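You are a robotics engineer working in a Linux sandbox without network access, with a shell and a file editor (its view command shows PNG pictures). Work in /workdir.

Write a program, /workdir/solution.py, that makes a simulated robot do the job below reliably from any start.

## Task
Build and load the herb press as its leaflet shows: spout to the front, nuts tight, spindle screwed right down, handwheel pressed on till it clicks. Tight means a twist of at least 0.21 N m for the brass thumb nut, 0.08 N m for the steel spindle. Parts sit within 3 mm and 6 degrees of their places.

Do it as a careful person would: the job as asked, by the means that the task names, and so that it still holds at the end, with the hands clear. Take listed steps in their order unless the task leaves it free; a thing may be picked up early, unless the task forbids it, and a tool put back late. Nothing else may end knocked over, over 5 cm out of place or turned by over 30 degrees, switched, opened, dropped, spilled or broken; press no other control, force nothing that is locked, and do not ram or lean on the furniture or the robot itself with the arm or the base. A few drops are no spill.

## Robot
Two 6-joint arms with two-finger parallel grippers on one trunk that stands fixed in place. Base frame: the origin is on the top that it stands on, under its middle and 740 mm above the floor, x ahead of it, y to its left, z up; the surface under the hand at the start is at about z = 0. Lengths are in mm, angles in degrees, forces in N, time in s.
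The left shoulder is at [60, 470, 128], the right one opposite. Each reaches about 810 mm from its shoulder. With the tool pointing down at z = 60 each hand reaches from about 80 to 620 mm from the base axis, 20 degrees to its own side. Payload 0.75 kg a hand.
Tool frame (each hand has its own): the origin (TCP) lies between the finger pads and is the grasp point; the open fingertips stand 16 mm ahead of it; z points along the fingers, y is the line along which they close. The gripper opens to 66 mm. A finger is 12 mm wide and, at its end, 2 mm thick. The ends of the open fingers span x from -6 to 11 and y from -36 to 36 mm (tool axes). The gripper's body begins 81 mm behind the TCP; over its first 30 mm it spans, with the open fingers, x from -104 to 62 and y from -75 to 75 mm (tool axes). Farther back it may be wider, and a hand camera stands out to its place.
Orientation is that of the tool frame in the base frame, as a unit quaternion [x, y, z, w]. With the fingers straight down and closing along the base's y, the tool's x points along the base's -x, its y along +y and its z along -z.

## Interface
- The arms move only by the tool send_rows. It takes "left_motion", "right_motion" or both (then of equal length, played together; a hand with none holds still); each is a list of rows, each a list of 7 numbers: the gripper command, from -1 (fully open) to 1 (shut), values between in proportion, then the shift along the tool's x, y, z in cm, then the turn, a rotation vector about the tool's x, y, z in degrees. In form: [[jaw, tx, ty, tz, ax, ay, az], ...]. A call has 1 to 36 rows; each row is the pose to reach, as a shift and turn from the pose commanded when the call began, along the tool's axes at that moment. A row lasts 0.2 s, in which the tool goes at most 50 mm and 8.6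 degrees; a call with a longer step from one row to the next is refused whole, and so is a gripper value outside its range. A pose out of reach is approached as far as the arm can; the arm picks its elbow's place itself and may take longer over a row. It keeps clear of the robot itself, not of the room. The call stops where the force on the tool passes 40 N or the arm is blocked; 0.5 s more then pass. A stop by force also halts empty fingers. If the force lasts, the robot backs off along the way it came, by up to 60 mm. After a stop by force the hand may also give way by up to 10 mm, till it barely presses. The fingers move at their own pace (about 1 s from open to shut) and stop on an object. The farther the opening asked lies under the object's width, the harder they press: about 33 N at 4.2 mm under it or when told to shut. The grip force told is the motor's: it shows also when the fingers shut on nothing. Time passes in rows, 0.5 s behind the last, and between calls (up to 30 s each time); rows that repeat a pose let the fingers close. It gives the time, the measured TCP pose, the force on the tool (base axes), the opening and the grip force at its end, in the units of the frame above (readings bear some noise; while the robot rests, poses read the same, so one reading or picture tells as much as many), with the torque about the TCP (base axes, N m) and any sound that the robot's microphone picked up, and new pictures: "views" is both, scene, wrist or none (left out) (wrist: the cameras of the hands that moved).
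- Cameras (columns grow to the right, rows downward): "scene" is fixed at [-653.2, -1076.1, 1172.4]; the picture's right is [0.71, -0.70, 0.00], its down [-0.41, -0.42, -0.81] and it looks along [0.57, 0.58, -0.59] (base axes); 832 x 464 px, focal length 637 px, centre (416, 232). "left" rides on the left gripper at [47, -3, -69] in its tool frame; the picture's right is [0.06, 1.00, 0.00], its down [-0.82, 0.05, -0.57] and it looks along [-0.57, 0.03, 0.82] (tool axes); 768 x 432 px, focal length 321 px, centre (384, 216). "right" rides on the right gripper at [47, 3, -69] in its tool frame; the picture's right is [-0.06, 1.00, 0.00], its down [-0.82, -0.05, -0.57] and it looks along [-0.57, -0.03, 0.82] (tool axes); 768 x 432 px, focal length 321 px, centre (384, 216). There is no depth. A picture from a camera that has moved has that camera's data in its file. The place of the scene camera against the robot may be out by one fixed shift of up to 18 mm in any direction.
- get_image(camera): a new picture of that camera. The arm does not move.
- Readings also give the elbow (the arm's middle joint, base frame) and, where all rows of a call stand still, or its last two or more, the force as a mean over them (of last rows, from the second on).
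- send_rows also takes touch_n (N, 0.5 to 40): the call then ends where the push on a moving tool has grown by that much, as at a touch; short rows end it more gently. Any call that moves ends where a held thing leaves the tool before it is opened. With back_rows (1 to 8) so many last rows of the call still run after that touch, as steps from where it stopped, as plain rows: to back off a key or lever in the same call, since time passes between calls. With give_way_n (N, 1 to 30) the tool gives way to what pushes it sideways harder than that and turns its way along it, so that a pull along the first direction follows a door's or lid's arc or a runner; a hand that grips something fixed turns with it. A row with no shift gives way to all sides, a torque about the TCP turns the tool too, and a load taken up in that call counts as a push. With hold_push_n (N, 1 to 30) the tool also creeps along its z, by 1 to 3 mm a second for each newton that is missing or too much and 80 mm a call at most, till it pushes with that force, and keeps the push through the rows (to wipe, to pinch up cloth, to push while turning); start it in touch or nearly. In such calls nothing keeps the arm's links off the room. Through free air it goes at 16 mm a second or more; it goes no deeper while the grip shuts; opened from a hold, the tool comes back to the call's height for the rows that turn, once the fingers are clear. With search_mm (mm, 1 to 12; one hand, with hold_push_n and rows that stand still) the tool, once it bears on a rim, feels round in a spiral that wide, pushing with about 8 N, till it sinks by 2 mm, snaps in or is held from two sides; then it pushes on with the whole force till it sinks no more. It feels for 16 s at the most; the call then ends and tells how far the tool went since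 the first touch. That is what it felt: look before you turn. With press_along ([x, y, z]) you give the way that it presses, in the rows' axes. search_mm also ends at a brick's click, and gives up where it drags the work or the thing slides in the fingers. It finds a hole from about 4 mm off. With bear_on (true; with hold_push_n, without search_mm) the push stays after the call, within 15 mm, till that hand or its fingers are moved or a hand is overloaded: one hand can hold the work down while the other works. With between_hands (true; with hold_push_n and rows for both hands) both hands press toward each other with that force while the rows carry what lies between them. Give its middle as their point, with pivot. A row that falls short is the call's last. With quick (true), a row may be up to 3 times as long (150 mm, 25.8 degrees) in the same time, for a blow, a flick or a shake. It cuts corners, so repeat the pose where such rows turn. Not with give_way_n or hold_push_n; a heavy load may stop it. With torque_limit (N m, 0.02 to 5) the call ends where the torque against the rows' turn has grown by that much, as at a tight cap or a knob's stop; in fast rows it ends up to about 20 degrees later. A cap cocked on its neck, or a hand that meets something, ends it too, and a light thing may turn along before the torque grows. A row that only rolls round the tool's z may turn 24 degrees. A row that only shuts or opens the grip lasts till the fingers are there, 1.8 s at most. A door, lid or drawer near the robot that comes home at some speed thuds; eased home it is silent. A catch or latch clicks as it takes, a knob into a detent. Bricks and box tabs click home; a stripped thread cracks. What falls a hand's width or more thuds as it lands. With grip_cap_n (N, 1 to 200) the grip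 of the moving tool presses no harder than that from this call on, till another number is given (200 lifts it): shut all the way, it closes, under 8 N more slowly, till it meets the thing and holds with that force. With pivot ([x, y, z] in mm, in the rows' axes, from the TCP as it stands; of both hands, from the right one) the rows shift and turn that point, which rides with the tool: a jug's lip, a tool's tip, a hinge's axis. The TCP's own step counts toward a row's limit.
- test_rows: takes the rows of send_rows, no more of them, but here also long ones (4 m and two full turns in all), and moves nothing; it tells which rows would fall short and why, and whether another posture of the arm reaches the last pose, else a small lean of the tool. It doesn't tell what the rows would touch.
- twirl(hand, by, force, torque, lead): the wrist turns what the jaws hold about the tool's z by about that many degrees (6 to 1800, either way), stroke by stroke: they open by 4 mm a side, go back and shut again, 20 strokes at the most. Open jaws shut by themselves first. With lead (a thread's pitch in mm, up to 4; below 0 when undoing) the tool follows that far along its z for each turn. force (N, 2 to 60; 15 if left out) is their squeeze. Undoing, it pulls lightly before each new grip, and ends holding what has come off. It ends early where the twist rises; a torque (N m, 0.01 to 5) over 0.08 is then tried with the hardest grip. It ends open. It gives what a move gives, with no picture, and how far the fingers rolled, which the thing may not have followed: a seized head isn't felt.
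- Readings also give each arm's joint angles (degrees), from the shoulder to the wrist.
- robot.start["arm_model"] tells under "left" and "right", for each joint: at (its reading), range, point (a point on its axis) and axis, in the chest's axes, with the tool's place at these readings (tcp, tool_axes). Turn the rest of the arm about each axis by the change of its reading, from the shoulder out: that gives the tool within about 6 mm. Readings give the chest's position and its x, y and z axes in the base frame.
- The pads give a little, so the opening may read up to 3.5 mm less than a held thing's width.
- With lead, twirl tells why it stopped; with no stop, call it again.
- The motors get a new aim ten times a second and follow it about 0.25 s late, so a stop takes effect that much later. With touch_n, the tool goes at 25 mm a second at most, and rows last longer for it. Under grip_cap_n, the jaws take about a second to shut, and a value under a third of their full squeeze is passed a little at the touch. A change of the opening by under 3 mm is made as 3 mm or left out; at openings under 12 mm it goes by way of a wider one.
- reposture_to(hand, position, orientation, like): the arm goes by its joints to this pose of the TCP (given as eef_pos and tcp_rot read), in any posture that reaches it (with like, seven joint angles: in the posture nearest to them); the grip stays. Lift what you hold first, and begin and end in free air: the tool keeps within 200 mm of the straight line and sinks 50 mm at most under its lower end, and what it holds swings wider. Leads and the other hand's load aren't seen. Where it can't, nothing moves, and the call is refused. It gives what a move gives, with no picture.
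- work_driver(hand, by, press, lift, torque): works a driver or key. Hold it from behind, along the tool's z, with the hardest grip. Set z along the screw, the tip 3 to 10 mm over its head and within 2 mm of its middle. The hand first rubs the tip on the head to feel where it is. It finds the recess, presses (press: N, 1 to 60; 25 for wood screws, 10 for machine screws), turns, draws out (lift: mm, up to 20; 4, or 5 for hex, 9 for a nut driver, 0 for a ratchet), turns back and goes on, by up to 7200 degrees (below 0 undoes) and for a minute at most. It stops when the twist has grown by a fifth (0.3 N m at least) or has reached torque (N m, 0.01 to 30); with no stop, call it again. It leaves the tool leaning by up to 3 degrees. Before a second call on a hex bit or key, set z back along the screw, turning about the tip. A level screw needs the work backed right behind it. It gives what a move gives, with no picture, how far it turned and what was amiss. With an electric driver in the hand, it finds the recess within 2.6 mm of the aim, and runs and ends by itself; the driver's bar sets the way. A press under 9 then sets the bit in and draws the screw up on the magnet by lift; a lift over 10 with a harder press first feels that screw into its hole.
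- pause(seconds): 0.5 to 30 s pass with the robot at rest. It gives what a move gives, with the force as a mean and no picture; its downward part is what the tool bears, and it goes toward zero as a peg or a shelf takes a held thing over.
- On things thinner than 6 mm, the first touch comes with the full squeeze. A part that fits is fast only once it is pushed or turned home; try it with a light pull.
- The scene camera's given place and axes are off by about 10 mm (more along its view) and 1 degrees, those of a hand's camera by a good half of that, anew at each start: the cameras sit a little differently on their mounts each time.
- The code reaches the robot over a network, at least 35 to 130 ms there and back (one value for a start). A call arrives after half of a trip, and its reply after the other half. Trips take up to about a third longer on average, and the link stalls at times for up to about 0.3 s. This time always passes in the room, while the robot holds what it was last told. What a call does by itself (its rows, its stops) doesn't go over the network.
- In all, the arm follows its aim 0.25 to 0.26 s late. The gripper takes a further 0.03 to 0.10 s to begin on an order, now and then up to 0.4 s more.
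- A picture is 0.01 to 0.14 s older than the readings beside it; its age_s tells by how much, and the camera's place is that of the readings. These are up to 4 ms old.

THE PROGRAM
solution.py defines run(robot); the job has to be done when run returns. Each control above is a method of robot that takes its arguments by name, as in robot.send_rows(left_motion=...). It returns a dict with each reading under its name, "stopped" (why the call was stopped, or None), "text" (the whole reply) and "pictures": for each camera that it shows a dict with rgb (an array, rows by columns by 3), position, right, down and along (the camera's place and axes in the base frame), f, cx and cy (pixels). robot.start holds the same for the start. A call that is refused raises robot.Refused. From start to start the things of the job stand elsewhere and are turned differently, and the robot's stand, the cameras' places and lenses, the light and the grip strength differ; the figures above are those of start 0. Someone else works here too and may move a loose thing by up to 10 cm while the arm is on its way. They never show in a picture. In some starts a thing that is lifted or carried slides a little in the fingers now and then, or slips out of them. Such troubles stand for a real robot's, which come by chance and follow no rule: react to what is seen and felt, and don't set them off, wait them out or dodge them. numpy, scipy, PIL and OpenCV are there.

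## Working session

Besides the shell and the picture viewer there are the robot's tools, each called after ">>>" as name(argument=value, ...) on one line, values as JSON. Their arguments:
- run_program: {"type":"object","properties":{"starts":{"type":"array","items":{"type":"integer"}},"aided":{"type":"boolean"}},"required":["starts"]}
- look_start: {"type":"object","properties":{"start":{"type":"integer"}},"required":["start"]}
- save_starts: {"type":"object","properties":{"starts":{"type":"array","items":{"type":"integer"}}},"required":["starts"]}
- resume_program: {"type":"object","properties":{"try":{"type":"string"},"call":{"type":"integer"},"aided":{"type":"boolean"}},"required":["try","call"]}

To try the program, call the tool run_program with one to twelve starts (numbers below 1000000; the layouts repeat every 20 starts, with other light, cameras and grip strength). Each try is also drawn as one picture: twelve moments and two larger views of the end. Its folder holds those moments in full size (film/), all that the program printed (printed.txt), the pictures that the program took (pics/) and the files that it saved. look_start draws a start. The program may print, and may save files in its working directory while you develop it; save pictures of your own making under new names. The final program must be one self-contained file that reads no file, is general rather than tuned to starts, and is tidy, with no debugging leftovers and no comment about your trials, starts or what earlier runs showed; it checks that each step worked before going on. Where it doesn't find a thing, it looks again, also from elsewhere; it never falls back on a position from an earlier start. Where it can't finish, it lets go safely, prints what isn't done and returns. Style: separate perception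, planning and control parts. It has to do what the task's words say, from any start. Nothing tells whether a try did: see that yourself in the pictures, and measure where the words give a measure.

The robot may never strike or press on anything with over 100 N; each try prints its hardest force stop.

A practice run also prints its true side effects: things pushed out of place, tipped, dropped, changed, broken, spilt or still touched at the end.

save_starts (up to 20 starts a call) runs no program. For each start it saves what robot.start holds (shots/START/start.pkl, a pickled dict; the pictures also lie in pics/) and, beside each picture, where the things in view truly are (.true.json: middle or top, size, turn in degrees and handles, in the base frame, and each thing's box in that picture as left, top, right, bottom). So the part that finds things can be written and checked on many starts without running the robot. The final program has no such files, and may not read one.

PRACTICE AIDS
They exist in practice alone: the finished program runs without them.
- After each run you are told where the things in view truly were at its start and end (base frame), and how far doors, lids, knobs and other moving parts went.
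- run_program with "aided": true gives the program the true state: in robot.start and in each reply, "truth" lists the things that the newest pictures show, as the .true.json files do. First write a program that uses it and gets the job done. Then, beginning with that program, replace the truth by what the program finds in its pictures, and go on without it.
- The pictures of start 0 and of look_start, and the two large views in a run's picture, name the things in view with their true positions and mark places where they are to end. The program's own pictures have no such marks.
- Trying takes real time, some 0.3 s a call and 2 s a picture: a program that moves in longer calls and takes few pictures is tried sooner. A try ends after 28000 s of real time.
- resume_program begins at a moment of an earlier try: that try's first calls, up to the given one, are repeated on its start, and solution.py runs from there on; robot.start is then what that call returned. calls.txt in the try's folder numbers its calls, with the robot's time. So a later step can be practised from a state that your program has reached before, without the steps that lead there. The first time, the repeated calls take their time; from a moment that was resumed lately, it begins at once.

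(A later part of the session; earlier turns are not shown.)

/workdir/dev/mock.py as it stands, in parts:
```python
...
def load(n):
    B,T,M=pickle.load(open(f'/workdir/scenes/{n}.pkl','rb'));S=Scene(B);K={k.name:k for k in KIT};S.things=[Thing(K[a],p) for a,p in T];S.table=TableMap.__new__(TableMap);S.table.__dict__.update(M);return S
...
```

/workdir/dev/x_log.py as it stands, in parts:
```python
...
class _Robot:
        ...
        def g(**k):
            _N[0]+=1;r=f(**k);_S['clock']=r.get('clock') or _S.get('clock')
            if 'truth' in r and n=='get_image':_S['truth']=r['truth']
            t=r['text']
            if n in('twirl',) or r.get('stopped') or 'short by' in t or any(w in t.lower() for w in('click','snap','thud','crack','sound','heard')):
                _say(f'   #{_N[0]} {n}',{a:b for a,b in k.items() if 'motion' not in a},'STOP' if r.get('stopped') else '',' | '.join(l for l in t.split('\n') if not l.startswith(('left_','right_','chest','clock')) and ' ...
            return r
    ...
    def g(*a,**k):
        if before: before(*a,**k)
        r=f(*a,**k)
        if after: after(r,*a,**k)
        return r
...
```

```bash
cd /workdir && cat src/b1_robot_model.py src/c2_calibration.py && python3 - <<'E'
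import pickle,numpy as np
np.set_printoptions(precision=2,suppress=True,linewidth=200)
A=pickle.load(open('runs/052_start3004/aims.pkl','rb'))
D=np.pi/180
for n,side,(aim0,q0),aims,q,r in A:
    if 705<=n<=766: print(n,side,len(aims),r,'q',q/D,'aim-q',(aims[-1]-q)/D)
E
```

```text
# ======================================================================================
# Models: the robot
# ======================================================================================

FULL_GAP = 66.0
FINGERTIP = 16.0
FINGERTIPS = np.array([0, 0, FINGERTIP - 4])
FINGERS_DOWN = np.diag([-1.0, 1.0, -1.0])


def camera_mount(side):
    """The nominal pose of a hand's camera in its tool frame."""
    sign = 1 if side == "left" else -1
    along = unit([-0.5735, sign * 0.0345, 0.8185])
    down = unit(np.cross(along, [sign * 0.06, 0.9982, 0]))
    return frame([47.8, -sign * 2.8, -68.1], np.c_[np.cross(down, along), down, along])


def finger_solids(gap):
    solids = []
    for side in (-1, 1):
        tip = [(x, y, FINGERTIP) for x in (-1.5, 8.4) for y in (0, 1.85)]
        knuckle = [(x, y, -35) for x in (-20.2, 18.5) for y in (5.2, 24.4)]
        heel = [(x, y, -52) for x in (-28, 28) for y in (3, 30)]
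        root = [(x, y, -81) for x in (-22, 22) for y in (3, 30)]
        for corners in (tip + knuckle, knuckle + heel + root):
            solids.append(Hull([(x, side * (gap / 2 + y), z) for x, y, z in corners]))
    return solids


@functools.lru_cache(maxsize=200)
def finger_shape(gap):
    """The fingers at an opening, with the edges that the hand's own camera sees."""
    shape = Shape(1.0, (-1, -1, -1)).solid(*finger_solids(gap))
    for side in (-1, 1):
        inner, outer = side * gap / 2, side * (gap / 2 + 1.85)
        shape.line((-2.1, inner + side * 0.16, 14.5), (-19.6, inner + side * 5.08, -33.5))
        shape.line((0.0, inner, FINGERTIP), (6.9, inner, FINGERTIP))
        shape.line((8.7, outer + side * 0.68, 14.5), (15.5, outer + side * 15.75, -19.7))
    return shape


def finger_ends(gap):
    """Points along the edges of the fingers' last stretch."""
    return np.vstack([edge for end in finger_shape(gap).solids[::2]
                      for edge in np.linspace(end.corners[:4], end.corners[4:], 14)[:8]])


# The gripper behind its fingers, in the tool frame: rail, camera, the housing opposite it, and wrist.
PALM = Shape().solid(block((-26, 26), (-75, 75), (-118, -81)), block((36, 64), (-16, 16), (-92, -62)),
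                     block((-106, -30), (-24, 24), (-158, -100)), block((-34, 40), (-34, 34), (-230, -81)))

# The robot's fixed parts: the post between the arms, and the foot of each arm.
ROBOT_BODIES = [Body(Shape().solid(Tube(24, 0, 620)), frame(rotation=rot_y(-12 * DEG))),
                Body(Shape().solid(Tube(48, 0, 45), Tube(70, 0, 165, at=(60, 470)), Tube(70, 0, 165, at=(60, -470))))]


class Linkage:
    """The kinematics of one arm: waist, shoulder, elbow and a wrist whose three axes meet."""

    UPPER_ARM, CRANK, FOREARM, HAND, REACH = 305.85, 11.227 * DEG, 300.0, 199.8, 599.0
    LOW = np.array([-76, -90, 0, -120, 9, -172]) * DEG
    HIGH = np.array([76, 68, 165, 120, 124, 172]) * DEG

    def __init__(self, shoulder):
        self.shoulder = np.array(shoulder, float)

    def chain(self, q):
        """The tool's pose, and a point on and the direction of each joint's axis."""
        waist = rot_z(q[0])
        elbow = self.shoulder + self.UPPER_ARM * waist @ rot_y(q[1] + self.CRANK)[:, 2]
        forearm = waist @ rot_y(q[1] + q[2])
        wrist = elbow + self.FOREARM * forearm[:, 2]
        rolled = forearm @ rot_z(q[3])
        tool = rolled @ rot_y(q[4]) @ rot_z(q[5])
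        points = np.array([self.shoulder, self.shoulder, elbow, wrist, wrist, wrist])
        axes = np.array([UP, waist[:, 1], waist[:, 1], forearm[:, 2], rolled[:, 1], tool[:, 2]])
        return frame(wrist + self.HAND * tool[:, 2], tool), points, axes

    def forward(self, q):
        return self.chain(q)[0]

    def jacobian(self, q, point=None):
        """The twist at a point (the TCP if none is given) that each joint causes."""
        pose, points, axes = self.chain(q)
        return np.vstack([np.cross(axes, (pose[:3, 3] if point is None else point) - points).T, axes.T])

    def solve(self, pose):
        """The joint angles for a tool pose, elbow up; beyond reach the arm is stretched out."""
        wrist = self.wrist(pose) - self.shoulder
        upper, fore = self.UPPER_ARM, self.FOREARM
        bend = math.acos(min(max((wrist @ wrist - upper ** 2 - fore ** 2) / (2 * upper * fore), -1), 1))
        waist = math.atan2(wrist[1], wrist[0])
        lean = (math.atan2(math.hypot(wrist[0], wrist[1]), wrist[2])
                - math.atan2(fore * math.sin(bend), upper + fore * math.cos(bend)))
        rest = (rot_z(waist) @ rot_y(lean + bend)).T @ pose[:3, :3]
        return np.array([waist, lean - self.CRANK, bend + self.CRANK, math.atan2(rest[1, 2], rest[0, 2]),
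                         math.acos(min(max(rest[2, 2], -1), 1)), math.atan2(rest[2, 1], -rest[2, 0])])

    def wrist(self, pose):
        return pose[:3, 3] - self.HAND * pose[:3, 2]

    def leant(self, pose, pivot):
        """The pose, leant about a point as little as it takes for the wrist to be within reach."""
        home, back = self.shoulder - pivot, self.wrist(pose) - pivot
        most = (home @ home + back @ back - self.REACH ** 2) / (2 * np.linalg.norm(home) * np.linalg.norm(back))
        excess = np.arccos(np.clip(unit(home) @ unit(back), -1, 1)) - np.arccos(np.clip(most, -1, 1))
        return pose if excess <= 0 else motion(np.r_[0, 0, 0, excess * unit(np.cross(back, home))], pivot) @ pose
# ======================================================================================
# Perception: where a hand truly is
# ======================================================================================

class Calibration:
    """Learns from sightings of the press where a tool truly is at given joint readings.

    Its parameters are the joints' offsets, the sag of four joints under the hand's weight,
    a shift of the whole arm and a displacement of the tool. What they leave unexplained is
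    kept as a local correction that fades with the change of posture and with age.
    """

    PRIOR = np.r_[np.array([1.2, 1.0, 1.0, 2.8, 2.0, 2.8]) * DEG, np.full(4, 0.5 * DEG),
                  12, 12, 1.0, 0.35, 0.35, 0.6, 0.15 * DEG, 0.15 * DEG]
    LOCAL_JOINTS = np.array([0.04, 0.06, 0.06, 0.1, 0.1, 0.1]) * DEG
    LOCAL_REACH, MEMORY = 0.3, 36

    def __init__(self, linkage):
        self.linkage = linkage
        self.values = np.zeros(len(self.PRIOR))
        self.sightings = []
        self._weights, self._inverse, self._slopes, self._local = np.zeros(0), np.zeros((0, 0)), [], []

    def _levers(self, q):
        pose, points, axes = self.linkage.chain(q)
        torques = np.cross(UP, pose[:3, 3] - 100 * pose[:3, 2] - points[1:5])
        return (torques * axes[1:5]).sum(axis=1) / 300

    def _offsets(self, q):
        return self.values[:6] + np.r_[0, self.values[6:10] * self._levers(q), 0]

    def _tool(self):
        return frame(self.values[13:16], rot_exp([*self.values[16:18], 0]))

    def _modelled(self, q):
        return shifted(self.linkage.forward(q + self._offsets(q)) @ self._tool(), self.values[10:13])

    def _slope(self, q):
        """The tool's twist for a change of each parameter."""
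        joints, axes = self.linkage.jacobian(q), self.linkage.forward(q)[:3, :3]
        tool = np.block([[axes, np.zeros((3, 2))], [np.zeros((3, 3)), axes[:, :2]]])
        return np.hstack([joints, joints[:, 1:5] * self._levers(q), np.eye(6)[:, :3], tool])

    def _local_root(self, q):
        return np.hstack([self.linkage.jacobian(q) * self.LOCAL_JOINTS, 0.25 * np.eye(6)[:, :3]])

    def _local_link(self, q, age):
        """The covariance of the local correction at q with that at each sighting."""
        postures = np.array([sighting[0] for sighting in self.sightings])
        ages = np.arange(len(postures))[::-1]
        near = np.exp(-0.5 * ((postures - q) ** 2).sum(axis=1) / self.LOCAL_REACH ** 2 - np.abs(ages - age) / 12)
        return (self._local_root(q) @ np.vstack(self._local).T) * np.repeat(near, 6)

    def _correction(self, q):
        return self._local_link(q, 0) @ self._weights if self.sightings else np.zeros(6)

    def pose(self, q):
        return displaced(self._modelled(q), self._correction(q))

    def rough_joints(self, pose):
        """The joint readings for a true pose, to within a few millimetres."""
        return self.linkage.solve(shifted(pose, -self.values[10:13])) - self.values[:6]

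    def slack(self, pose):
        """What an arm has to spare at a pose: the least of degrees in a joint and of mm in reach."""
        q, linkage = self.rough_joints(pose), self.linkage
        reach = np.linalg.norm(linkage.wrist(pose) - self.values[10:13] - linkage.shoulder)
        joints = np.minimum(q - linkage.LOW, linkage.HIGH - q) / DEG * [3, 1, 1, 1, 1, 1] - 5
        return min(joints.min(), linkage.REACH - reach)

    def reachable(self, pose, point=(0, 0, 0)):
        """The pose, leant if need be about a point that rides with the tool."""
        pose = shifted(pose, -self.values[10:13])
        return shifted(self.linkage.leant(pose, carry(pose, point)), self.values[10:13])

    def posture(self, pose):
        """The joint readings that bring the tool nearest to a pose."""
        return np.clip(self.joints(self.reachable(pose)), self.linkage.LOW, self.linkage.HIGH)

    def joints(self, pose):
        """The joint readings at which the tool truly has this pose."""
        q = self.rough_joints(pose)
        for _ in range(2):
            plain = shifted(displaced(pose, -self._correction(q)), -self.values[10:13]) @ inverse(self._tool())
            q = self.linkage.solve(plain) - self._offsets(q)
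        return q

    def doubt(self, q):
        """The covariance of the tool's pose at these readings."""
        slope, root = self._slope(q) * self.PRIOR, self._local_root(q)
        cov = slope @ slope.T + root @ root.T
        if self.sightings:
            link = slope @ self._slopes.T + self._local_link(q, 0)
            cov = cov - link @ self._inverse @ link.T
        return cov + spread(0.3, 0.08)

    def add(self, q, pose, information):
        """Takes in a sighting: the tool's true pose at readings q, and how well it was seen."""
        noise = np.linalg.inv(0.1 * information + np.linalg.inv(spread(100, 30))) + spread(0.12, 0.05)
        self.sightings.append((q, pose, noise))
        if len(self.sightings) > self.MEMORY:
            del self.sightings[self.MEMORY // 3]
        self._solve()

    def _solve(self):
        postures, poses, noises = zip(*self.sightings)
        self._slopes = np.vstack([self._slope(q) * self.PRIOR for q in postures])
        self._local = [self._local_root(q) for q in postures]
        local = np.vstack([self._local_link(q, len(postures) - 1 - i) for i, q in enumerate(postures)])
        self._inverse = np.linalg.inv(self._slopes @ self._slopes.T + local + linalg.block_diag(*noises))
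        for _ in range(3):
            misses = np.concatenate([twist_between(self._modelled(q), pose) for q, pose in zip(postures, poses)])
            self._weights = self._inverse @ (misses + self._slopes @ (self.values / self.PRIOR))
            self.values = self.PRIOR * (self._slopes.T @ self._weights)

    def move_world(self, shift):
        """Follows a shift of the frame in which the sightings were given."""
        self.sightings = [(q, shifted(pose, shift), noise) for q, pose, noise in self.sightings]
        if self.sightings:
            self._solve()


class Camera:
    """A hand's camera: how it sits on the hand, where that hand is, and how it shows the table's wood."""

    def __init__(self, side, linkage):
        self.side, self.mount = side, camera_mount(side)
        self.calibration = Calibration(linkage)
        self.wood = np.zeros(3)

    def learn_mount(self, shots):
        """Finds the camera's place on the hand from where it sees the fingers."""
        nominal, twists = camera_mount(self.side), []
        for shot in shots:
            view = View(shot.picture, nominal)
            fit = fit_bodies(view, [Body(finger_shape(round(shot.gap, 1)))], view.eye, spread(4, 0.4), width=9)
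            twists.append((fit.score, twist_between(nominal, inverse(fit.motion) @ nominal)))
        best = max(score for score, _ in twists)
        self.mount = displaced(nominal, np.median([twist for score, twist in twists if score >= 0.9 * best], axis=0))


class Shot(View):
    """A picture from a hand's camera, placed by the joint readings that go with it."""

    def __init__(self, picture, camera, q, gap):
        super().__init__(picture, None)
        self.picture, self.camera, self.q, self.gap = picture, camera, q, gap
        self.update()

    def update(self):
        """Places the shot anew by what the calibration has learnt."""
        self.tool = self.camera.calibration.pose(self.q)
        self.pose = self.tool @ self.camera.mount
        self.blockers = [Body(finger_shape(round(self.gap)), self.tool)]

    def doubt(self, point):
        """The covariance, about a point, of the scene's pose as this shot places it."""
        lever = np.eye(6)
        lever[:3, 3:] = np.cross(point - self.tool[:3, 3], np.eye(3))
        return lever @ self.camera.calibration.doubt(self.q) @ lever.T

    def tones(self, points):
        """Redness, blueness and brightness at these points, as logarithms against the table's wood."""
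        red, green, blue = np.moveaxis(np.log(self.colours(self.project(points)[0]) + 6), -1, 0)
        return np.stack([red - green, blue - green, green], axis=-1) - self.camera.wood
706 left 4 True q [-50.     1.05 136.24 -37.12  27.08  65.09] aim-q [-0.05 -0.3   0.69 -0.31 -0.44  0.28]
707 left 2 True q [-50.03   1.38 136.29 -37.11  27.04  65.1 ] aim-q [-0.02 -0.43  0.64 -0.33 -0.39  0.27]
708 left 1 True q [-50.03   1.69 136.3  -37.1   27.02  65.3 ] aim-q [-0.03 -0.44  0.64 -0.34 -0.38  0.07]
709 left 2 True q [-49.99   1.77 136.31 -37.23  27.02  65.38] aim-q [-0.07 -0.52  0.63 -0.21 -0.37 -0.01]
710 left 4 True q [-50.1   -2.44 134.11 -30.52  31.91  57.78] aim-q [ 0.04 -1.58 -0.11 -0.62  0.23  0.7 ]
713 left 23 True q [-59.9   38.09  31.21  -1.91  86.41  -4.22] aim-q [-0.27 -2.13  2.59  0.35 -1.67 -0.2 ]
715 left 8 True q [-59.98  32.08  52.58  -1.71  70.49  -4.21] aim-q [-0.23 -2.57  1.02  0.28 -0.71 -0.44]
717 left 1 True q [-59.98  32.06  52.58  -1.71  70.51  -4.21] aim-q [-0.24 -2.65  1.01  0.28 -0.72 -0.44]
718 left 7 True q [-59.92  32.04  52.28  -1.63  70.96  -4.34] aim-q [-0.15 -1.75  0.83  0.05 -0.92 -0.25]
719 left 5 True q [-59.97  33.05  51.57  -1.52  71.49  -4.42] aim-q [-0.11 -1.33  1.54 -0.06 -1.45 -0.16]
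720 left 1 True q [-59.95  33.05  51.57  -1.59  71.49  -4.41] aim-q [-0.13 -1.14  1.54  0.01 -1.45 -0.18]
721 left 1 True q [-59.94  33.06  51.56  -1.59  71.48  -4.41] aim-q [-0.13 -0.95  1.54  0.01 -1.45 -0.18]
722 left 1 True q [-59.93  33.1   51.71  -1.71  71.21  -4.41] aim-q [-0.15 -0.89  1.4   0.13 -1.17 -0.17]
723 left 3 True q [-60.05  33.11  48.9   -1.5   73.39  -4.51] aim-q [-0.22 -3.09  1.77  0.27 -1.44 -0.49]
724 left 3 True q [-60.    32.22  51.68  -1.5   71.19  -4.7 ] aim-q [ 0.02 -3.13  2.1   0.29 -1.58 -0.37]
726 left 1 True q [-60.01  32.04  51.9   -1.48  70.89  -4.9 ] aim-q [ 0.02 -3.1   1.88  0.27 -1.28 -0.17]
727 left 7 True q [-60.    31.99  52.17  -1.59  70.78  -4.72] aim-q [-0.12 -1.95  1.2   0.14 -1.04 -0.1 ]
728 left 1 True q [-60.    31.96  51.95  -1.59  70.98  -4.72] aim-q [-0.12 -3.17  1.42  0.14 -1.24 -0.1 ]
729 left 7 True q [-59.96  31.91  52.4   -1.51  70.19  -4.58] aim-q [-0.17 -2.    1.06  0.15 -0.55 -0.23]
730 left 1 True q [-59.96  31.48  52.39  -1.52  70.2   -4.61] aim-q [-0.17 -2.79  1.06  0.16 -0.55 -0.21]
731 left 7 True q [-60.04  31.42  52.59  -1.43  70.39  -4.71] aim-q [-0.12 -1.93  0.86  0.11 -0.69 -0.18]
732 left 7 True q [-60.06  31.42  52.31  -1.5   70.5   -4.71] aim-q [-0.09 -1.98  1.14  0.18 -0.79 -0.18]
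733 left 7 True q [-60.03  31.44  51.96  -1.4   70.65  -4.71] aim-q [-0.09 -2.    1.5   0.12 -0.96 -0.18]
734 left 7 True q [-59.93  31.41  52.26  -1.43  70.47  -4.61] aim-q [-0.18 -1.95  1.2   0.13 -0.84 -0.28]
735 left 7 True q [-59.96  31.4   52.25  -1.41  70.55  -4.72] aim-q [-0.19 -1.98  1.21  0.11 -0.93 -0.23]
736 left 7 True q [-59.99  32.71  52.3   -1.5   70.39  -4.69] aim-q [-0.17 -1.02  1.15  0.2  -0.78 -0.26]
737 left 1 True q [-59.99  32.71  52.3   -1.5   70.39  -4.69] aim-q [-0.17 -0.83  1.15  0.2  -0.78 -0.26]
738 left 1 True q [-60.04  32.71  52.3   -1.32  70.39  -4.71] aim-q [-0.12 -0.64  1.15  0.02 -0.78 -0.24]
739 left 1 True q [-60.04  32.72  52.29  -1.32  70.38  -4.71] aim-q [-0.11 -0.55  1.16  0.02 -0.77 -0.24]
740 left 3 True q [-60.04  32.74  49.71  -1.69  72.7   -4.7 ] aim-q [-0.01 -3.17  1.31  0.11 -1.09 -0.25]
741 left 4 True q [-60.29  36.89  33.56  -1.09  84.65  -4.82] aim-q [-0.13 -1.76  1.79  0.07 -1.1  -0.13]
743 left 8 True q [-60.16  31.27  52.97  -1.4   69.99  -5.03] aim-q [ 0.   -2.94  1.41 -0.05 -0.85  0.21]
744 left 7 True q [-60.15  31.25  52.69  -1.42  70.17  -4.99] aim-q [-0.12 -2.1   1.33  0.15 -0.79 -0.05]
745 left 7 True q [-60.13  31.24  52.66  -1.41  70.25  -4.92] aim-q [-0.12 -2.1   1.37  0.16 -0.85 -0.04]
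746 left 7 True q [-60.05  31.22  53.    -1.54  70.2   -4.82] aim-q [-0.2  -2.1   1.03  0.31 -0.8  -0.09]
748 left 2 True q [-60.29  31.3   53.43  -1.31  70.44  -4.6 ] aim-q [-0.12 -1.25  0.98  0.35 -0.85 -0.32]
749 left 7 True q [-60.28  31.29  53.19  -1.3   70.    -4.72] aim-q [ 0.01 -2.11  0.87  0.16 -0.63 -0.19]
750 left 7 True q [-60.12  31.29  53.06  -1.4   70.26  -4.82] aim-q [-0.07 -2.12  1.01  0.22 -0.83 -0.15]
751 left 7 True q [-60.08  31.29  52.88  -1.49  70.28  -4.73] aim-q [-0.11 -2.12  1.19  0.33 -0.86 -0.24]
752 left 7 True q [-60.1   31.26  53.15  -1.39  69.86  -4.72] aim-q [-0.11 -2.09  0.91  0.29 -0.46 -0.3 ]
753 left 7 True q [-60.07  31.23  52.8   -1.4   70.5   -4.73] aim-q [-0.16 -2.09  1.26  0.32 -0.99 -0.34]
754 left 7 True q [-60.12  31.21  52.85  -1.31  70.34  -4.9 ] aim-q [-0.14 -2.09  1.21  0.25 -0.91 -0.23]
755 left 7 True q [-60.13  31.19  53.17  -1.22  70.07  -4.9 ] aim-q [-0.13 -2.1   0.89  0.12 -0.68 -0.18]
756 left 6 True q [-60.12  32.05  53.17  -1.11  70.09  -4.89] aim-q [-0.14 -1.02  0.9   0.01 -0.7  -0.19]
757 left 1 True q [-60.12  32.08  53.19  -1.11  70.01  -4.89] aim-q [-0.14 -0.86  0.87  0.01 -0.61 -0.19]
758 left 1 True q [-60.11  32.38  53.19  -1.23  70.    -4.92] aim-q [-0.15 -0.96  0.88  0.14 -0.61 -0.16]
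759 left 1 True q [-60.11  32.4   53.2   -1.23  70.    -4.92] aim-q [-0.15 -0.9   0.86  0.14 -0.6  -0.16]
760 left 2 True q [-60.13  32.42  53.21  -1.24  70.    -4.93] aim-q [-0.13 -1.09  0.85  0.14 -0.6  -0.15]
761 left 1 True q [-60.13  32.45  53.18  -1.24  70.    -4.92] aim-q [-0.14 -0.93  0.88  0.14 -0.61 -0.16]
762 left 1 True q [-60.14  32.67  53.17  -1.31  69.98  -4.92] aim-q [-0.13 -0.96  0.89  0.21 -0.58 -0.16]
763 left 1 True q [-60.12  32.71  53.19  -1.32  69.99  -4.92] aim-q [-0.14 -0.91  0.87  0.22 -0.59 -0.16]
764 left 2 True q [-60.11  32.85  53.17  -1.31  70.    -4.93] aim-q [-0.15 -1.05  0.9   0.21 -0.6  -0.15]
765 left 6 True q [-60.12  35.38  40.78  -1.5   79.48  -4.52] aim-q [-0.14 -2.02  2.3   0.2  -1.56 -0.26]
```

```bash
cd /workdir && cat > dev/radial.py <<'E'
import pickle,numpy as np,sys
np.set_printoptions(precision=2,suppress=True,linewidth=200)
D=np.pi/180
def r(e): return np.sqrt(305.85**2+300**2+2*305.85*300*np.cos(e-11.227*D))
for run in sys.argv[1:]:
    A=pickle.load(open(f'runs/{run}/aims.pkl','rb'))
    rep=[int(l.split()[0]) for l in open(f'runs/{run}/calls.txt') if 'reposture' in l]
    print(run,'repostures',rep)
    for s in('left','right'):
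        out=[];last=None
        for n,side,(aim0,q0),aims,q,ok in A:
            if side==s and len(aims)==7 and abs(aims[0][1]-aims[-1][1])<1e-9 and ok:
                v=(n,q[2]/D,(aims[-1][2]-q[2])/D,r(q[2]-0.45*D)-r(aims[-1][2]),(aims[-1][4]-q[4])/D)
                if last and n-last[-1][0]<8: last.append(v)
                else: last=[v];out.append(last)
        print(s,' '.join(f'#{g[0][0]}:e{np.mean([v[1] for v in g]):.0f}/{np.mean([v[2] for v in g]):+.1f}/r{np.mean([v[3] for v in g]):+.1f}' for g in out))
E
python3 dev/radial.py 052_start3004 052_start4016 049_start16 049_start17 047_start10
```

```text
052_start3004 repostures [1, 3, 430, 549, 684]
left #93:e44/-0.4/r+0.1 #166:e53/-0.5/r-0.2 #208:e42/-0.5/r-0.1 #260:e53/-0.6/r-0.2 #294:e50/-0.4/r+0.1 #344:e103/-0.5/r-0.3 #356:e49/-0.7/r-0.4 #369:e43/-0.8/r-0.6 #383:e42/-1.2/r-1.1 #448:e90/-0.4/r+0.1 #567:e74/-0.2/r+0.8 #593:e104/+0.1/r+2.3 #607:e81/-0.2/r+0.7 #704:e135/+0.3/r+3.3 #718:e52/+0.8/r+2.4 #727:e52/+1.2/r+3.0 #744:e53/+1.1/r+3.0
right #59:e61/-0.5/r-0.1 #117:e69/-0.3/r+0.4 #141:e65/-0.5/r-0.1 #220:e77/-0.1/r+0.9 #232:e65/-0.4/r+0.2 #326:e77/-0.4/r+0.1 #470:e88/-0.7/r-0.9 #483:e87/-0.7/r-0.9 #495:e79/-0.7/r-0.8 #627:e54/-0.4/r+0.2 #636:e55/-0.8/r-0.7 #650:e54/-0.5/r-0.1 #669:e54/-0.2/r+0.4 #689:e54/-0.4/r+0.2 #775:e44/-0.4/r+0.0
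052_start4016 repostures [1, 3, 416, 537, 632]
left #57:e145/-0.5/r-0.2 #108:e72/-0.6/r-0.4 #137:e70/-0.2/r+0.5 #158:e65/-0.3/r+0.3 #182:e66/-0.3/r+0.3 #256:e63/-0.4/r+0.1 #286:e54/-0.3/r+0.3 #314:e75/-0.8/r-1.0 #334:e119/-0.3/r+0.6 #348:e78/-0.7/r-0.6 #365:e78/-0.5/r-0.0 #434:e119/-0.3/r+0.7 #447:e39/+0.0/r+0.6 #556:e99/-0.9/r-1.5 #569:e50/-1.3/r-1.5 #585:e54/-0.9/r-0.9 #595:e53/-1.4/r-1.7 #636:e55/-0.5/r-0.2 #675:e62/-0.4/r+0.1 #691:e45/-0.9/r-0.7
right #81:e46/-0.7/r-0.4 #207:e65/-0.2/r+0.5 #231:e49/-0.5/r-0.0 #459:e43/-0.2/r+0.4 #469:e44/-0.5/r-0.0 #481:e43/-0.2/r+0.4 #491:e42/-0.1/r+0.5 #507:e42/+0.0/r+0.7 #516:e40/+0.1/r+0.7 #525:e39/+0.5/r+1.2
049_start16 repostures [1, 3, 455, 556, 658]
left #108:e73/-0.6/r-0.5 #121:e38/-0.2/r+0.3 #135:e74/-0.6/r-0.4 #161:e65/-0.6/r-0.3 #183:e66/-0.6/r-0.4 #268:e88/-0.6/r-0.5 #279:e62/-0.7/r-0.5 #316:e54/-0.8/r-0.6 #350:e75/-0.8/r-1.0 #374:e119/-0.4/r+0.0 #386:e77/-0.6/r-0.4 #402:e78/-0.5/r-0.2 #416:e78/-0.5/r-0.0 #430:e78/-0.6/r-0.4 #471:e119/-0.5/r-0.3 #486:e39/-0.5/r-0.0 #576:e98/-0.2/r+0.8 #590:e52/+0.1/r+1.0 #608:e53/+0.1/r+0.9 #618:e53/+0.1/r+1.1 #626:e53/-0.2/r+0.5 #661:e55/-0.6/r-0.4 #689:e47/-0.4/r+0.1 #705:e44/-0.6/r-0.2
right #80:e46/-0.7/r-0.4 #211:e55/-0.6/r-0.3 #224:e41/-0.4/r+0.1 #250:e48/-0.4/r+0.1 #503:e43/+0.3/r+1.1 #516:e44/-0.1/r+0.5
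049_start17 repostures [1, 3, 445, 545, 652]
left #75:e77/-0.3/r+0.4 #105:e97/-0.3/r+0.4 #132:e92/-0.4/r+0.0 #146:e52/-0.5/r-0.1 #157:e98/-0.3/r+0.6 #183:e91/-0.6/r-0.4 #231:e91/-0.4/r+0.1 #254:e83/-0.6/r-0.6 #279:e84/-0.5/r-0.2 #313:e48/-1.0/r-0.8 #349:e77/-0.6/r-0.3 #368:e125/-0.7/r-1.1 #380:e94/-0.7/r-0.8 #393:e97/-0.6/r-0.4 #408:e97/-0.8/r-1.1 #462:e124/-0.4/r+0.2 #479:e66/-0.5/r-0.2 #491:e66/-0.4/r+0.0 #502:e66/-0.5/r-0.2 #521:e66/-0.4/r+0.1 #561:e113/-0.5/r-0.4 #571:e78/-0.5/r-0.1 #598:e82/-0.4/r+0.0 #613:e82/-0.4/r+0.2 #622:e81/-0.2/r+0.6 #645:e82/-0.3/r+0.4 #679:e78/-0.6/r-0.4 #697:e76/-0.2/r+0.6
right #197:e39/-0.5/r-0.0
047_start10 repostures [1, 3, 459, 601, 758]
left #92:e68/-0.4/r+0.2 #135:e64/-0.3/r+0.2 #147:e63/-0.4/r+0.2 #206:e116/-0.2/r+1.1 #216:e61/-0.3/r+0.4 #296:e58/-0.1/r+0.7 #317:e106/-0.6/r-0.6 #328:e47/-0.1/r+0.6 #347:e75/-0.4/r+0.2 #360:e62/-0.7/r-0.5 #380:e107/-0.4/r+0.2 #393:e70/-0.4/r+0.1 #404:e74/-0.4/r+0.2 #414:e74/-0.4/r+0.1 #423:e74/-0.4/r+0.1 #481:e120/-0.3/r+0.5 #493:e53/-0.4/r+0.1 #501:e53/-0.4/r+0.1 #517:e53/-0.7/r-0.6 #622:e79/-1.2/r-2.2 #661:e124/-0.8/r-1.5 #673:e58/-1.2/r-1.6 #693:e48/-1.4/r-1.5 #705:e47/-1.3/r-1.3 #718:e48/-1.5/r-1.6 #733:e48/-1.8/r-2.2 #749:e48/-1.5/r-1.7 #763:e48/-0.6/r-0.2 #782:e132/-0.3/r+0.9 #794:e42/+0.1/r+0.8 #815:e39/+0.2/r+0.8
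right #59:e59/-0.4/r+0.2 #119:e42/-0.7/r-0.3 #174:e134/-0.2/r+1.0 #185:e53/-0.6/r-0.3 #228:e61/-0.5/r-0.1 #244:e46/-0.7/r-0.3 #270:e51/-0.6/r-0.3 #530:e45/-0.4/r+0.1 #542:e45/-0.8/r-0.6 #553:e44/-0.5/r-0.1 #562:e44/-0.9/r-0.6 #581:e43/-0.0/r+0.6 #590:e44/-1.1/r-1.0
```

```bash
cd /workdir && cat dev/offs.py | head -40; grep -E "====|CHECKED|inside|TROUBLE|dip to|align (False)" runs/052_start4016/trace.txt | head -70 | cut -c1-200; cat src/c4_scene.py
```

```text
import re,sys,glob,numpy as np
runs=sys.argv[1:] or sorted(glob.glob('runs/03[89]*')+glob.glob('runs/04[0-9]*'))
for kind in ('drip pan','sieve','cylinder','herb bag','divider','ram'):
    print('==',kind);M=[]
    for r in runs:
        try: T=open(r+'/trace.txt').read()
        except: continue
        for sec in T.split('==== ')[1:]:
            if not sec.split('\n')[0].endswith(kind) or 'CHECKED' not in sec: continue
            pk=re.findall(r'PICK [a-z ]+ (left|right) (-?\d+)',sec);al=re.findall(r'align \w+ off \[(\S+) (\S+)',sec);dp=re.findall(r'dip to \S+ short (\S+) xy \[(\S+) (\S+)\] F \[(.*)\]',sec)
            lo=re.findall(r'locate [a-z ]+ \S+ \[(\S+) (\S+) ',sec);ck=re.findall(r'CHECKED.*err\[(\S+) (\S+) .*true\[(\S+) (\S+) ',sec);ho=re.findall(r'(?:hold True|slid\? False).*err\[(\S+) (\S+) ',sec)
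            if not(pk and ck and ho):continue
            print(r[5:].ljust(12),pk[-1][0][0]+pk[-1][1].ljust(4),'holderr',*ho[-1],'| align',*al[-1],'| dip',*dp[-1][1:3],'| seen',*(lo[-1] if 'bag' not in kind and kind!='divider' else ''),'| err',*ck[-1][:2],'| true',*ck[-1][2:])
            M.append([float(x) for x in (*ho[-1],*al[-1],*dp[-1][1:3],*lo[-1],*ck[-1])])
    print('mean',np.mean(M,0).round(1),'\nsd  ',np.std(M,0).round(1))
==== #41 t=48.7 drip pan
  #50 dip to 11.6 short -1.7 xy [1.3 1.7] F [-0.1, 2.0, 0.8]
  #59 dip to -1.5 short 2.3 xy [0.2 -0.3] F [-1.8, 3.4, 15.4]
  #71 dip to 12.9 short -1.4 xy [-0.6 -1.0] F [-0.8, 0.0, 0.4]
  #84 dip to 16.0 short 0.4 xy [-0.5 -0.4] F [-1.4, -3.1, -1.4]
  #86 dip to 14.0 short 0.1 xy [-0.7 -1.0] F [-1.9, -4.3, -1.4]
     CHECKED [-0.3 -0.4 -0.4]  err[0.1 -0.6 -0.3] true[-11 0 24] tilt 0 yaw -89.0
==== #90 t=145.8 sieve
  #99 dip to 29.6 short 0.3 xy [0.3 -0.9] F [0.2, 0.1, 1.9]
  #116 dip to 18.0 short 1.0 xy [0.4 0.0] F [-0.9, 1.7, 6.8]
     CHECKED [0.4 -1.1 -0.0]  err[-0.7 -0.2 -0.0] true[1 -1 23] tilt 0
==== #119 t=187.9 cylinder
  #127 dip to 44.2 short 0.1 xy [-0.5 0.4] F [0.4, -1.0, 1.0]
  #138 dip to 23.0 short 0.3 xy [0.1 0.2] F [-1.5, 2.3, 2.3]
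     CHECKED [-0.2 -0.9 -0.2]  err[-0.4 -0.5 -0.1] true[1 0 53] tilt 0
==== #141 t=217.5 herb bag
  #149 dip to 12.3 short 0.3 xy [0.0 -0.5] F [-0.4, 0.1, 1.6]
  #163 dip to 78.0 short -2.2 xy [-0.3 1.1] F [-1.8, 3.4, -1.3]
     inside True 154 [0.18 -0.22 -1.90] [0.00 0.99 0.00]  err[-1.1 0.9 0.0] true[1 -2 33] tilt 0
     CHECKED [0.0 0.0 0.0]  err[-1.1 0.9 0.0] true[1 -2 33] tilt 0
==== #166 t=255.8 divider
  #174 dip to 28.7 short 0.1 xy [0.4 0.5] F [-0.6, 0.3, 1.1]
  #186 dip to 83.7 short -0.5 xy [0.4 -0.6] F [-0.6, 2.1, -0.3]
     inside True 160 [-0.12 0.18 -1.01] [0.00 0.00 0.99]  err[-1.1 -0.1 0.0] true[1 -1 46] tilt 0
     CHECKED [0.0 0.0 0.0]  err[-1.1 -0.1 0.0] true[1 -1 46] tilt 0
==== #189 t=286.5 herb bag
  #198 dip to 13.3 short 0.2 xy [-1.8 -0.3] F [-5.1, -3.4, 0.6]
  #208 dip to 77.0 short 0.3 xy [-0.5 1.2] F [0.5, -1.9, 0.2]
  #209 dip to 76.5 short -0.8 xy [-0.3 1.0] F [0.3, -1.4, 0.1]
     inside True 133 [0.20 -0.31 -1.20] [0.00 0.99 0.00]  err[0.9 -0.1 0.0] true[-1 -1 59] tilt 0
     CHECKED [0.0 0.0 0.0]  err[0.9 -0.1 0.0] true[-1 -1 59] tilt 0
==== #212 t=320.6 ram
  #222 dip to 20.3 short -0.6 xy [0.2 -0.2] F [0.9, 0.5, 1.6]
  #232 dip to 77.0 short 0.0 xy [0.5 -1.5] F [-2.2, -2.9, -1.5]
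  #235 dip to 69.0 short -0.8 xy [0.8 -1.3] F [0.1, -0.6, 1.0]
     CHECKED [0.7 -1.6 -0.4]  err[-0.5 -0.7 0.6] true[1 -2 83] tilt 0
==== #238 t=352.0 pillar
  #247 dip to 87.8 short -0.5 xy [-0.4 0.3] F [-0.2, -0.5, 1.5]
  #261 dip to 136.5 short -0.6 xy [-0.3 0.5] F [-2.8, 2.4, -1.7]
  #262 dip to 115.9 short 2.1 xy [-0.1 -0.2] F [2.9, -3.5, 0.0]
  #263 dip to 98.1 short -0.4 xy [-0.5 0.6] F [1.0, -1.8, 1.7]
  #264 dip to 77.7 short -0.5 xy [-0.4 0.8] F [0.8, -1.2, 1.7]
  #265 dip to 57.2 short -0.1 xy [-0.2 1.0] F [0.4, -0.6, 0.3]
  #266 dip to 37.1 short -1.0 xy [-0.5 0.6] F [-0.4, -0.3, 1.0]
  #267 dip to 16.1 short -0.4 xy [-0.2 0.7] F [-0.2, 0.3, 0.4]
  #268 dip to 14.0 short -0.2 xy [-0.2 0.9] F [-0.2, -0.9, 8.9]
     CHECKED [0.6 -2.0 2.2]  err[0.3 -1.7 2.2] true[0 73 63] tilt 0
==== #271 t=402.3 pillar
  #278 dip to 90.9 short -0.6 xy [-1.5 0.9] F [-0.9, 0.8, -0.4]
  #288 dip to 136.5 short -4.0 xy [-0.2 0.1] F [-2.2, 3.6, -1.5]
  #289 dip to 112.5 short 2.6 xy [-0.0 0.2] F [2.5, -4.5, 1.5]
  #290 dip to 95.1 short -0.7 xy [0.2 0.3] F [0.5, 0.1, 0.5]
  #291 dip to 74.4 short 0.2 xy [0.1 0.6] F [0.7, -0.4, 1.2]
  #292 dip to 54.6 short -0.3 xy [0.3 0.7] F [0.6, -0.3, -0.1]
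  #293 dip to 34.3 short -0.1 xy [0.3 0.8] F [0.8, -0.7, 0.8]
  #294 dip to 14.2 short 0.2 xy [0.5 0.6] F [1.1, -1.5, 0.4]
  #294 dip to 14.0 short 0.4 xy [0.5 0.6] F [1.1, -1.5, 0.4]
     CHECKED [-0.2 0.4 -0.6]  err[0.0 0.4 -0.6] true[0 -72 63] tilt 0
==== #297 t=440.5 crossbeam
  #305 dip to 8.1 short -0.1 xy [0.1 1.3] F [0.4, -0.3, 1.6]
  #320 dip to 136.5 short -2.4 xy [-0.6 0.3] F [-2.5, 0.8, -2.5]
  #321 dip to 114.1 short -0.2 xy [0.1 0.1] F [0.4, -1.3, -0.9]
  #324 dip to 112.0 short -1.0 xy [-0.6 0.1] F [-1.3, 2.2, -0.2]
     CHECKED [-0.9 0.4 -0.7]  err[0.1 -0.6 -0.7] true[-1 1 121] tilt 0 yaw -90.0
==== #327 t=475.1 thumb nut
  #339 dip to 20.5 short -0.4 xy [0.3 0.5] F [-1.1, 1.2, 1.4]
  #355 dip to 137.5 short -0.6 xy [-0.2 -0.6] F [-2.7, 2.8, 0.5]
     CHECKED [-0.3 -0.2 0.6]  err[-0.3 -0.1 0.6] true[0 72 145] tilt 0
  #371 dip to 147.4 short 0.3 xy [-0.1 0.5] F [-1.6, 1.8, 0.1]
  #376 dip to 146.9 short -0.8 xy [-0.5 0.0] F [-0.3, 0.7, -0.3]
# ======================================================================================
# Perception: keeping track of the scene
# ======================================================================================

class Trouble(Exception):
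    """A step did not work."""


class Lost(Trouble):
    """A thing is not where it was believed to be."""

    def __init__(self, thing, why):
        super().__init__(f"the {thing.kind.name} {why}")
        thing.lost = True
        thing.misses.append(thing.middle)


class Scene:
    """All that is known of the table: the base, the parts and the rest."""

    def __init__(self, base):
        self.base = base
        self.things, self.fitted = [], []
        self.table = None

    def bodies(self, without=None):
        return base_bodies(self.base) + [thing.body for thing in self.things if thing is not without and not thing.lost]

    def blockers(self, shot, point, without=None):
        """The known bodies that are near enough to the line of sight to hide what is around a point."""
        line = np.linspace(shot.eye, point, 12)
        return [body for body in self.bodies(without) if body.distance(line).min() < 130]

    def loose(self, kind):
        return [thing for thing in self.things if thing.kind is kind and thing not in self.fitted]

    def under(self, body):
        """The loose things that lie where a body is to be, or close below it."""
        points = np.vstack([body.cloud - drop * UP for drop in (0, 8, 16)])
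        return [thing for thing in self.things
                if thing not in self.fitted and not thing.lost and thing.body.distance(points).min() < 5]

    def in_press(self, kind):
        return [thing for thing in self.fitted if thing.kind is kind][-1]

    def sight(self, shot):
        """Lets a hand take its bearings from the base, if its shot shows enough of it."""
        around = [thing.body for thing in self.things
                  if not thing.lost and np.linalg.norm(thing.middle - self.base[:3, 3]) < 330]
        return sight_base(shot, self.base, around)

    def locate(self, shot, thing, shift, turn, least_score=0.0):
        """Fits a thing that may be off by so many mm and degrees; gives its pose, or None if it isn't there."""
        blockers = self.blockers(shot, thing.middle, thing)
        cov = spread(shift, np.multiply(turn, 1 if thing.kind.tilt_shows else (0.2, 0.2, 1))) + shot.doubt(thing.middle)
        fit = fit_bodies(shot, [thing.body], thing.middle, cov, blockers, width=6, size_doubt=0.01)
        seen = Thing(thing.kind, fit.motion @ thing.pose)
        colour = face_likeness(shot, seen, blockers)
        enough = 0.33 if colour is None else np.interp(colour, (0, 0.35), (0.37, 0.24))
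        return seen.pose if fit.score > max(enough, least_score) and fit.count > 25 else None

    def shows_inside(self, shot, thing):
        """Whether a shot shows the cylinder in its place, and this thing's colour uppermost in it."""
        points = Tube(16, thing.kind.face, thing.kind.face + 0.1).surface(3) + thing.pose[:3, 3]
        points = points[shot.sees(points, self.blockers(shot, thing.middle, thing))]
        if len(points) < 25 or self.locate(shot, self.in_press(CYLINDER), 1.2, 0.5, 0.33) is None:
            return False
        tones = shot.tones(points)
        hues = {kind: likeness(tones, (*tone[:2], (-9, 9))).mean()
                for kind, tone in ((SIEVE, YELLOW), (BAG, DIM_BROWN), (DIVIDER, WHITE))}
        return hues[thing.kind] >= max(*hues.values(), 0.2)


class Hold:
    """A thing in a hand; grip is its pose in the tool frame."""

    FIRM, SLID = spread((0.8, 0.3, 0.7), (0.5, 1.2, 1.5)), spread((3, 0.4, 4), (0.7, 5, 2))

    def __init__(self, thing, grasp, tool):
        self.thing, self.grasp, self.origin = thing, grasp, thing.pose
        planned = inverse(grasp.pose)
        pinch = carry(planned, grasp.pinch)
        actual = inverse(tool) @ thing.pose
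        twist = np.r_[carry(actual, grasp.pinch) - pinch, twist_between(planned, actual)[3:]]
        self.grip = motion(twist * [1, 0, 1, 0, 1, 0], pinch) @ planned

    @property
    def foot(self):
        """The middle of the thing's underside, in the tool frame."""
        return self.grip[:3, 3]

    def tool_for(self, pose):
        return pose @ inverse(self.grip)

    def _fits(self, shot):
        """The fits of the thing to a shot, if it sits as expected and if it has slid."""
        pose = shot.tool @ self.grip
        axes = linalg.block_diag(shot.tool[:3, :3], shot.tool[:3, :3] * (1 if self.thing.kind.tilt_shows else 0.05))
        pinch = carry(pose, self.grasp.pinch)
        spin = 2 * DEG * np.r_[np.cross(pose[:3, 2], pinch - pose[:3, 3]), pose[:3, 2]] * (not self.thing.kind.round)
        return [fit_bodies(shot, [Body(self.thing.kind.shape, pose)], pinch,
                           axes @ cov @ axes.T + np.outer(spin, spin), width=width, size_doubt=0.006)
                for cov, width in ((self.FIRM, 2.5), (self.SLID, 9))]

    def measure(self, shot):
        """Sees how the thing sits between the fingers; tells whether it could be made out."""
        firm, slid = self._fits(shot)
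        fit = slid if slid.score > firm.score + 0.08 else firm
        if fit.score > 0.25:
            self.grip = inverse(shot.tool) @ fit.motion @ shot.tool @ self.grip
        self.thing.pose = shot.tool @ self.grip
        return fit.score > 0.25

    def seems_to_have_slid(self, shot):
        firm, slid = self._fits(shot)
        return slid.score > 1.35 * firm.score


def first_scene(sweeps):
    """Makes sense of the first shots, which are given as (camera, its shots) for each hand."""
    roughs = []
    for camera, shots in sweeps:
        camera.learn_mount(shots[:5])
        for shot in shots:
            shot.update()
        learn_wood(camera, shots)
        roughs.append(blue_plate(shots))
    found = [pose for pose in roughs if pose is not None]
    if not found:
        raise Trouble("the base of the press was not found")
    base = displaced(found[0], twist_between(found[0], found[-1]) / 2)
    for (camera, shots), rough in zip(sweeps, roughs):
        if not calibrate(camera, shots, base if rough is None else rough, base):
            raise Trouble(f"the {camera.side} hand can't make out the base of the press")
    shift = -np.mean([camera.calibration.values[10:13] for camera, _ in sweeps], axis=0) * [1, 1, 0]
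    scene, every = Scene(shifted(base, shift)), []
    for camera, shots in sweeps:
        camera.calibration.move_world(shift)
        every += shots
    for shot in every:
        shot.update()
    for kind, count in Counter(KIT).items():
        scene.things += find_laid_out(every, kind, count, scene.bodies())
    scene.table = TableMap(every, scene.bodies())
    return scene
```

```bash
cd /workdir && python3 dev/offs.py runs/047* runs/048_start14 runs/049* runs/052* 2>/dev/null | cut -c1-130; grep -n "aim_known\|renew_aim" src/*
```

```text
== drip pan
047_start10  r20   holderr 0.8 0.5 | align -0.0 -0.1 | dip 0.6 -1.2 | seen 0.0 -1.2 | err 0.5 -0.3 | true -11 -1
047_start12  r10   holderr -0.1 -0.7 | align -0.1 0.4 | dip -0.7 -1.0 | seen -0.1 -0.7 | err 0.5 0.2 | true -11 -1
048_start14  r10   holderr -0.8 0.1 | align 0.2 0.3 | dip -1.1 -1.5 | seen 0.1 -1.2 | err -0.3 0.1 | true -10 -1
049_start16  r10   holderr -0.1 0.2 | align -0.1 -0.3 | dip -1.2 -1.4 | seen -0.5 -0.6 | err 0.2 -0.4 | true -11 0
049_start17  l-10  holderr 0.1 0.1 | align 0.3 -0.2 | dip -0.1 0.1 | seen 0.1 0.2 | err -0.5 0.2 | true -10 0
052_start3004 r0    holderr -0.8 0.3 | align -0.2 0.4 | dip -1.1 -0.5 | seen -0.2 -0.4 | err 0.3 0.7 | true -11 -1
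052_start4016 r10   holderr -0.0 -0.5 | align 0.2 0.1 | dip -0.7 -1.0 | seen -0.5 -0.7 | err 0.1 -0.6 | true -11 0
mean [ -0.1   0.    0.    0.1  -0.6  -0.9  -0.2  -0.7   0.1  -0.  -10.7  -0.6] 
sd   [0.5 0.4 0.2 0.3 0.6 0.5 0.2 0.4 0.4 0.4 0.5 0.5]
== sieve
047_start10  l0    holderr 0.5 -0.2 | align 0.1 0.1 | dip 0.1 -0.0 | seen -0.1 -0.3 | err -0.1 -0.2 | true 0 0
047_start12  l0    holderr -0.6 -0.7 | align -0.2 -0.0 | dip -1.1 0.6 | seen -0.6 0.6 | err -0.5 -0.4 | true 0 1
048_start14  l0    holderr -0.1 0.0 | align -0.2 -0.2 | dip -0.8 0.9 | seen -0.4 -0.0 | err -0.4 0.0 | true 0 0
049_start16  l0    holderr 0.2 0.3 | align 0.1 -0.1 | dip 0.3 0.8 | seen 0.4 0.1 | err 0.4 0.1 | true 0 0
049_start17  l0    holderr 0.3 -0.3 | align 0.1 -0.2 | dip -0.7 0.6 | seen -0.2 0.3 | err -0.2 0.4 | true 0 0
052_start3004 l8    holderr 0.3 0.2 | align 0.0 0.3 | dip 0.1 0.9 | seen 0.3 0.3 | err 0.3 0.3 | true 0 0
052_start4016 l0    holderr 0.5 -0.0 | align -0.1 0.1 | dip 0.4 0.0 | seen 0.3 -1.2 | err -0.7 -0.2 | true 1 -1
mean [ 0.2 -0.1 -0.  -0.  -0.2  0.5 -0.  -0.  -0.2 -0.   0.1  0. ] 
sd   [0.4 0.3 0.1 0.2 0.6 0.4 0.4 0.5 0.4 0.3 0.3 0.5]
== cylinder
047_start10  l0    holderr 0.3 -0.7 | align -0.0 -0.2 | dip -0.4 0.6 | seen -0.7 1.2 | err -0.2 -0.7 | true 0 1
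047_start12  l0    holderr -0.1 -0.9 | align -0.2 0.5 | dip -0.5 0.2 | seen -0.0 0.6 | err -0.4 -0.2 | true 0 1
048_start14  r-16  holderr -0.5 -0.3 | align -0.5 -0.9 | dip -0.6 -1.3 | seen 0.0 -0.4 | err -0.9 -0.4 | true 0 0
049_start16  l8    holderr -0.1 -0.7 | align -0.4 0.2 | dip 0.1 0.8 | seen -0.4 -0.0 | err 0.3 -0.0 | true 0 0
049_start17  l0    holderr 0.9 -0.5 | align 0.3 0.2 | dip -0.5 0.7 | seen -0.4 0.6 | err -0.2 0.5 | true 0 0
052_start3004 r0    holderr 0.3 0.5 | align -0.3 -0.2 | dip -0.6 -0.9 | seen -0.8 -0.9 | err 0.7 0.8 | true -1 -1
052_start4016 l8    holderr -0.4 -0.4 | align 0.2 -0.1 | dip 0.1 0.2 | seen 1.4 0.0 | err -0.4 -0.5 | true 1 0
mean [ 0.1 -0.4 -0.1 -0.1 -0.3  0.  -0.1  0.2 -0.2 -0.1  0.   0.1] 
sd   [0.4 0.4 0.3 0.4 0.3 0.8 0.7 0.6 0.5 0.5 0.5 0.6]
== herb bag
047_start10  r16   holderr -0.2 0.5 | align -0.5 -0.2 | dip -1.1 -0.1 | seen | err 0.2 0.4 | true 0 -1
047_start10  r-16  holderr 0.4 -0.2 | align 0.1 -0.2 | dip -0.4 0.4 | seen | err 0.2 -0.6 | true 0 0
047_start12  r16   holderr 0.2 -0.1 | align 0.1 -0.4 | dip -0.2 -1.3 | seen | err -0.7 0.0 | true 0 1
047_start12  r16   holderr -0.8 -0.5 | align 0.3 -0.4 | dip -0.4 -0.2 | seen | err -0.7 -1.0 | true 0 2
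048_start14  l16   holderr -0.8 -0.2 | align -0.2 -0.9 | dip -0.3 -0.4 | seen | err 0.2 -0.4 | true -2 0
048_start14  r16   holderr -0.1 0.1 | align -0.3 1.2 | dip -0.2 0.6 | seen | err 0.2 -0.4 | true -2 0
049_start16  l0    holderr 0.3 0.2 | align 0.3 -0.3 | dip 0.8 0.3 | seen | err -0.1 -1.0 | true 1 1
049_start16  r16   holderr -0.6 -0.3 | align -0.2 -0.3 | dip -0.2 -0.5 | seen | err -0.1 1.0 | true 1 -1
049_start17  l8    holderr -0.2 -0.1 | align -0.0 0.1 | dip -0.6 0.4 | seen | err 0.0 -0.6 | true 0 1
049_start17  l0    holderr -0.0 -0.2 | align 0.3 -0.3 | dip 0.6 -0.8 | seen | err 0.0 0.4 | true 0 0
052_start3004 r0    holderr -0.1 0.2 | align 0.2 -0.4 | dip 0.4 0.2 | seen | err -0.9 0.5 | true 1 0
052_start3004 l16   holderr -0.2 0.2 | align 0.2 0.1 | dip 0.4 0.7 | seen | err -0.9 1.5 | true 1 -1
052_start4016 l0    holderr 0.5 -0.7 | align -0.1 0.2 | dip -0.3 1.1 | seen | err -1.1 0.9 | true 1 -2
052_start4016 r35   holderr 0.6 0.1 | align -0.1 0.4 | dip -0.3 1.0 | seen | err 0.9 -0.1 | true -1 -1
mean [-0.1 -0.1  0.  -0.1 -0.1  0.1 -0.4  0.2 -0.2  0.   0.  -0.1] 
sd   [0.4 0.3 0.2 0.5 0.5 0.7 1.  0.9 0.6 0.7 1.  1. ]
== divider
047_start10  l0    holderr 0.1 -0.2 | align 0.4 -0.0 | dip 0.3 0.0 | seen | err 1.2 -0.6 | true -1 0
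047_start12  l0    holderr -0.9 -0.2 | align -0.5 0.3 | dip -0.2 0.3 | seen | err -0.7 -1.0 | true 0 2
048_start14  l0    holderr -0.4 0.5 | align 0.4 0.1 | dip -0.3 0.9 | seen | err -0.8 -0.4 | true -1 0
049_start16  l0    holderr -0.2 -0.5 | align -0.3 -0.3 | dip -0.1 -0.3 | seen | err 0.9 -1.0 | true 0 1
049_start17  l0    holderr 0.1 -0.1 | align -0.3 -0.1 | dip 0.1 -0.8 | seen | err 0.0 -0.6 | true 0 1
052_start3004 l16   holderr -0.7 1.2 | align -0.1 -1.6 | dip -1.0 -0.1 | seen | err 0.1 1.5 | true 0 -1
052_start4016 l0    holderr 0.3 -0.3 | align 0.3 -0.2 | dip 0.4 -0.6 | seen | err -1.1 -0.1 | true 1 -1
mean [-0.2  0.1 -0.  -0.3 -0.1 -0.1 -0.4  0.1 -0.1 -0.3 -0.1  0.3] 
sd   [0.4 0.5 0.3 0.6 0.4 0.5 0.4 0.7 0.8 0.8 0.6 1. ]
== ram
047_start10  r16   holderr 0.4 0.9 | align -0.3 -0.2 | dip -0.3 0.6 | seen -0.6 -0.5 | err -0.5 -0.4 | true 0 0
047_start12  r16   holderr -0.2 -0.5 | align 0.2 0.4 | dip -0.3 -0.6 | seen -1.5 0.2 | err -0.4 -0.8 | true -1 1
048_start14  r16   holderr -0.2 -0.1 | align -0.0 -0.1 | dip -0.1 -1.6 | seen -1.3 -1.4 | err -0.2 -0.3 | true -1 -1
049_start16  r16   holderr 0.4 -0.3 | align 0.2 -0.4 | dip -0.7 -1.0 | seen -0.2 -1.0 | err -0.1 -0.0 | true 0 -1
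049_start17  l-8   holderr 0.2 0.7 | align -0.4 0.3 | dip -0.9 1.1 | seen -0.9 1.7 | err 0.1 0.6 | true -1 1
052_start3004 r0    holderr -0.1 0.5 | align 0.1 0.1 | dip -1.5 -1.0 | seen -1.0 -0.5 | err 0.1 -0.4 | true -1 0
052_start4016 r16   holderr 0.3 -0.1 | align 0.3 0.1 | dip 0.8 -1.3 | seen 0.5 -2.7 | err -0.5 -0.7 | true 1 -2
mean [ 0.1  0.2  0.   0.  -0.4 -0.5 -0.7 -0.6 -0.2 -0.3 -0.4 -0.3] 
sd   [0.3 0.5 0.2 0.3 0.7 0.9 0.6 1.3 0.2 0.4 0.7 1. ]
src/e_control.py:79:        self.aim, self.aim_known, self.steady = self._middle(self.q), False, False
src/e_control.py:81:    def renew_aim(self):
src/e_control.py:83:        if not self.aim_known:
src/e_control.py:90:                self.aim_known = True
src/e_control.py:139:        self.renew_aim()
src/f_skills.py:286:        arm.renew_aim()
src/f_skills.py:349:        arm.renew_aim()
```

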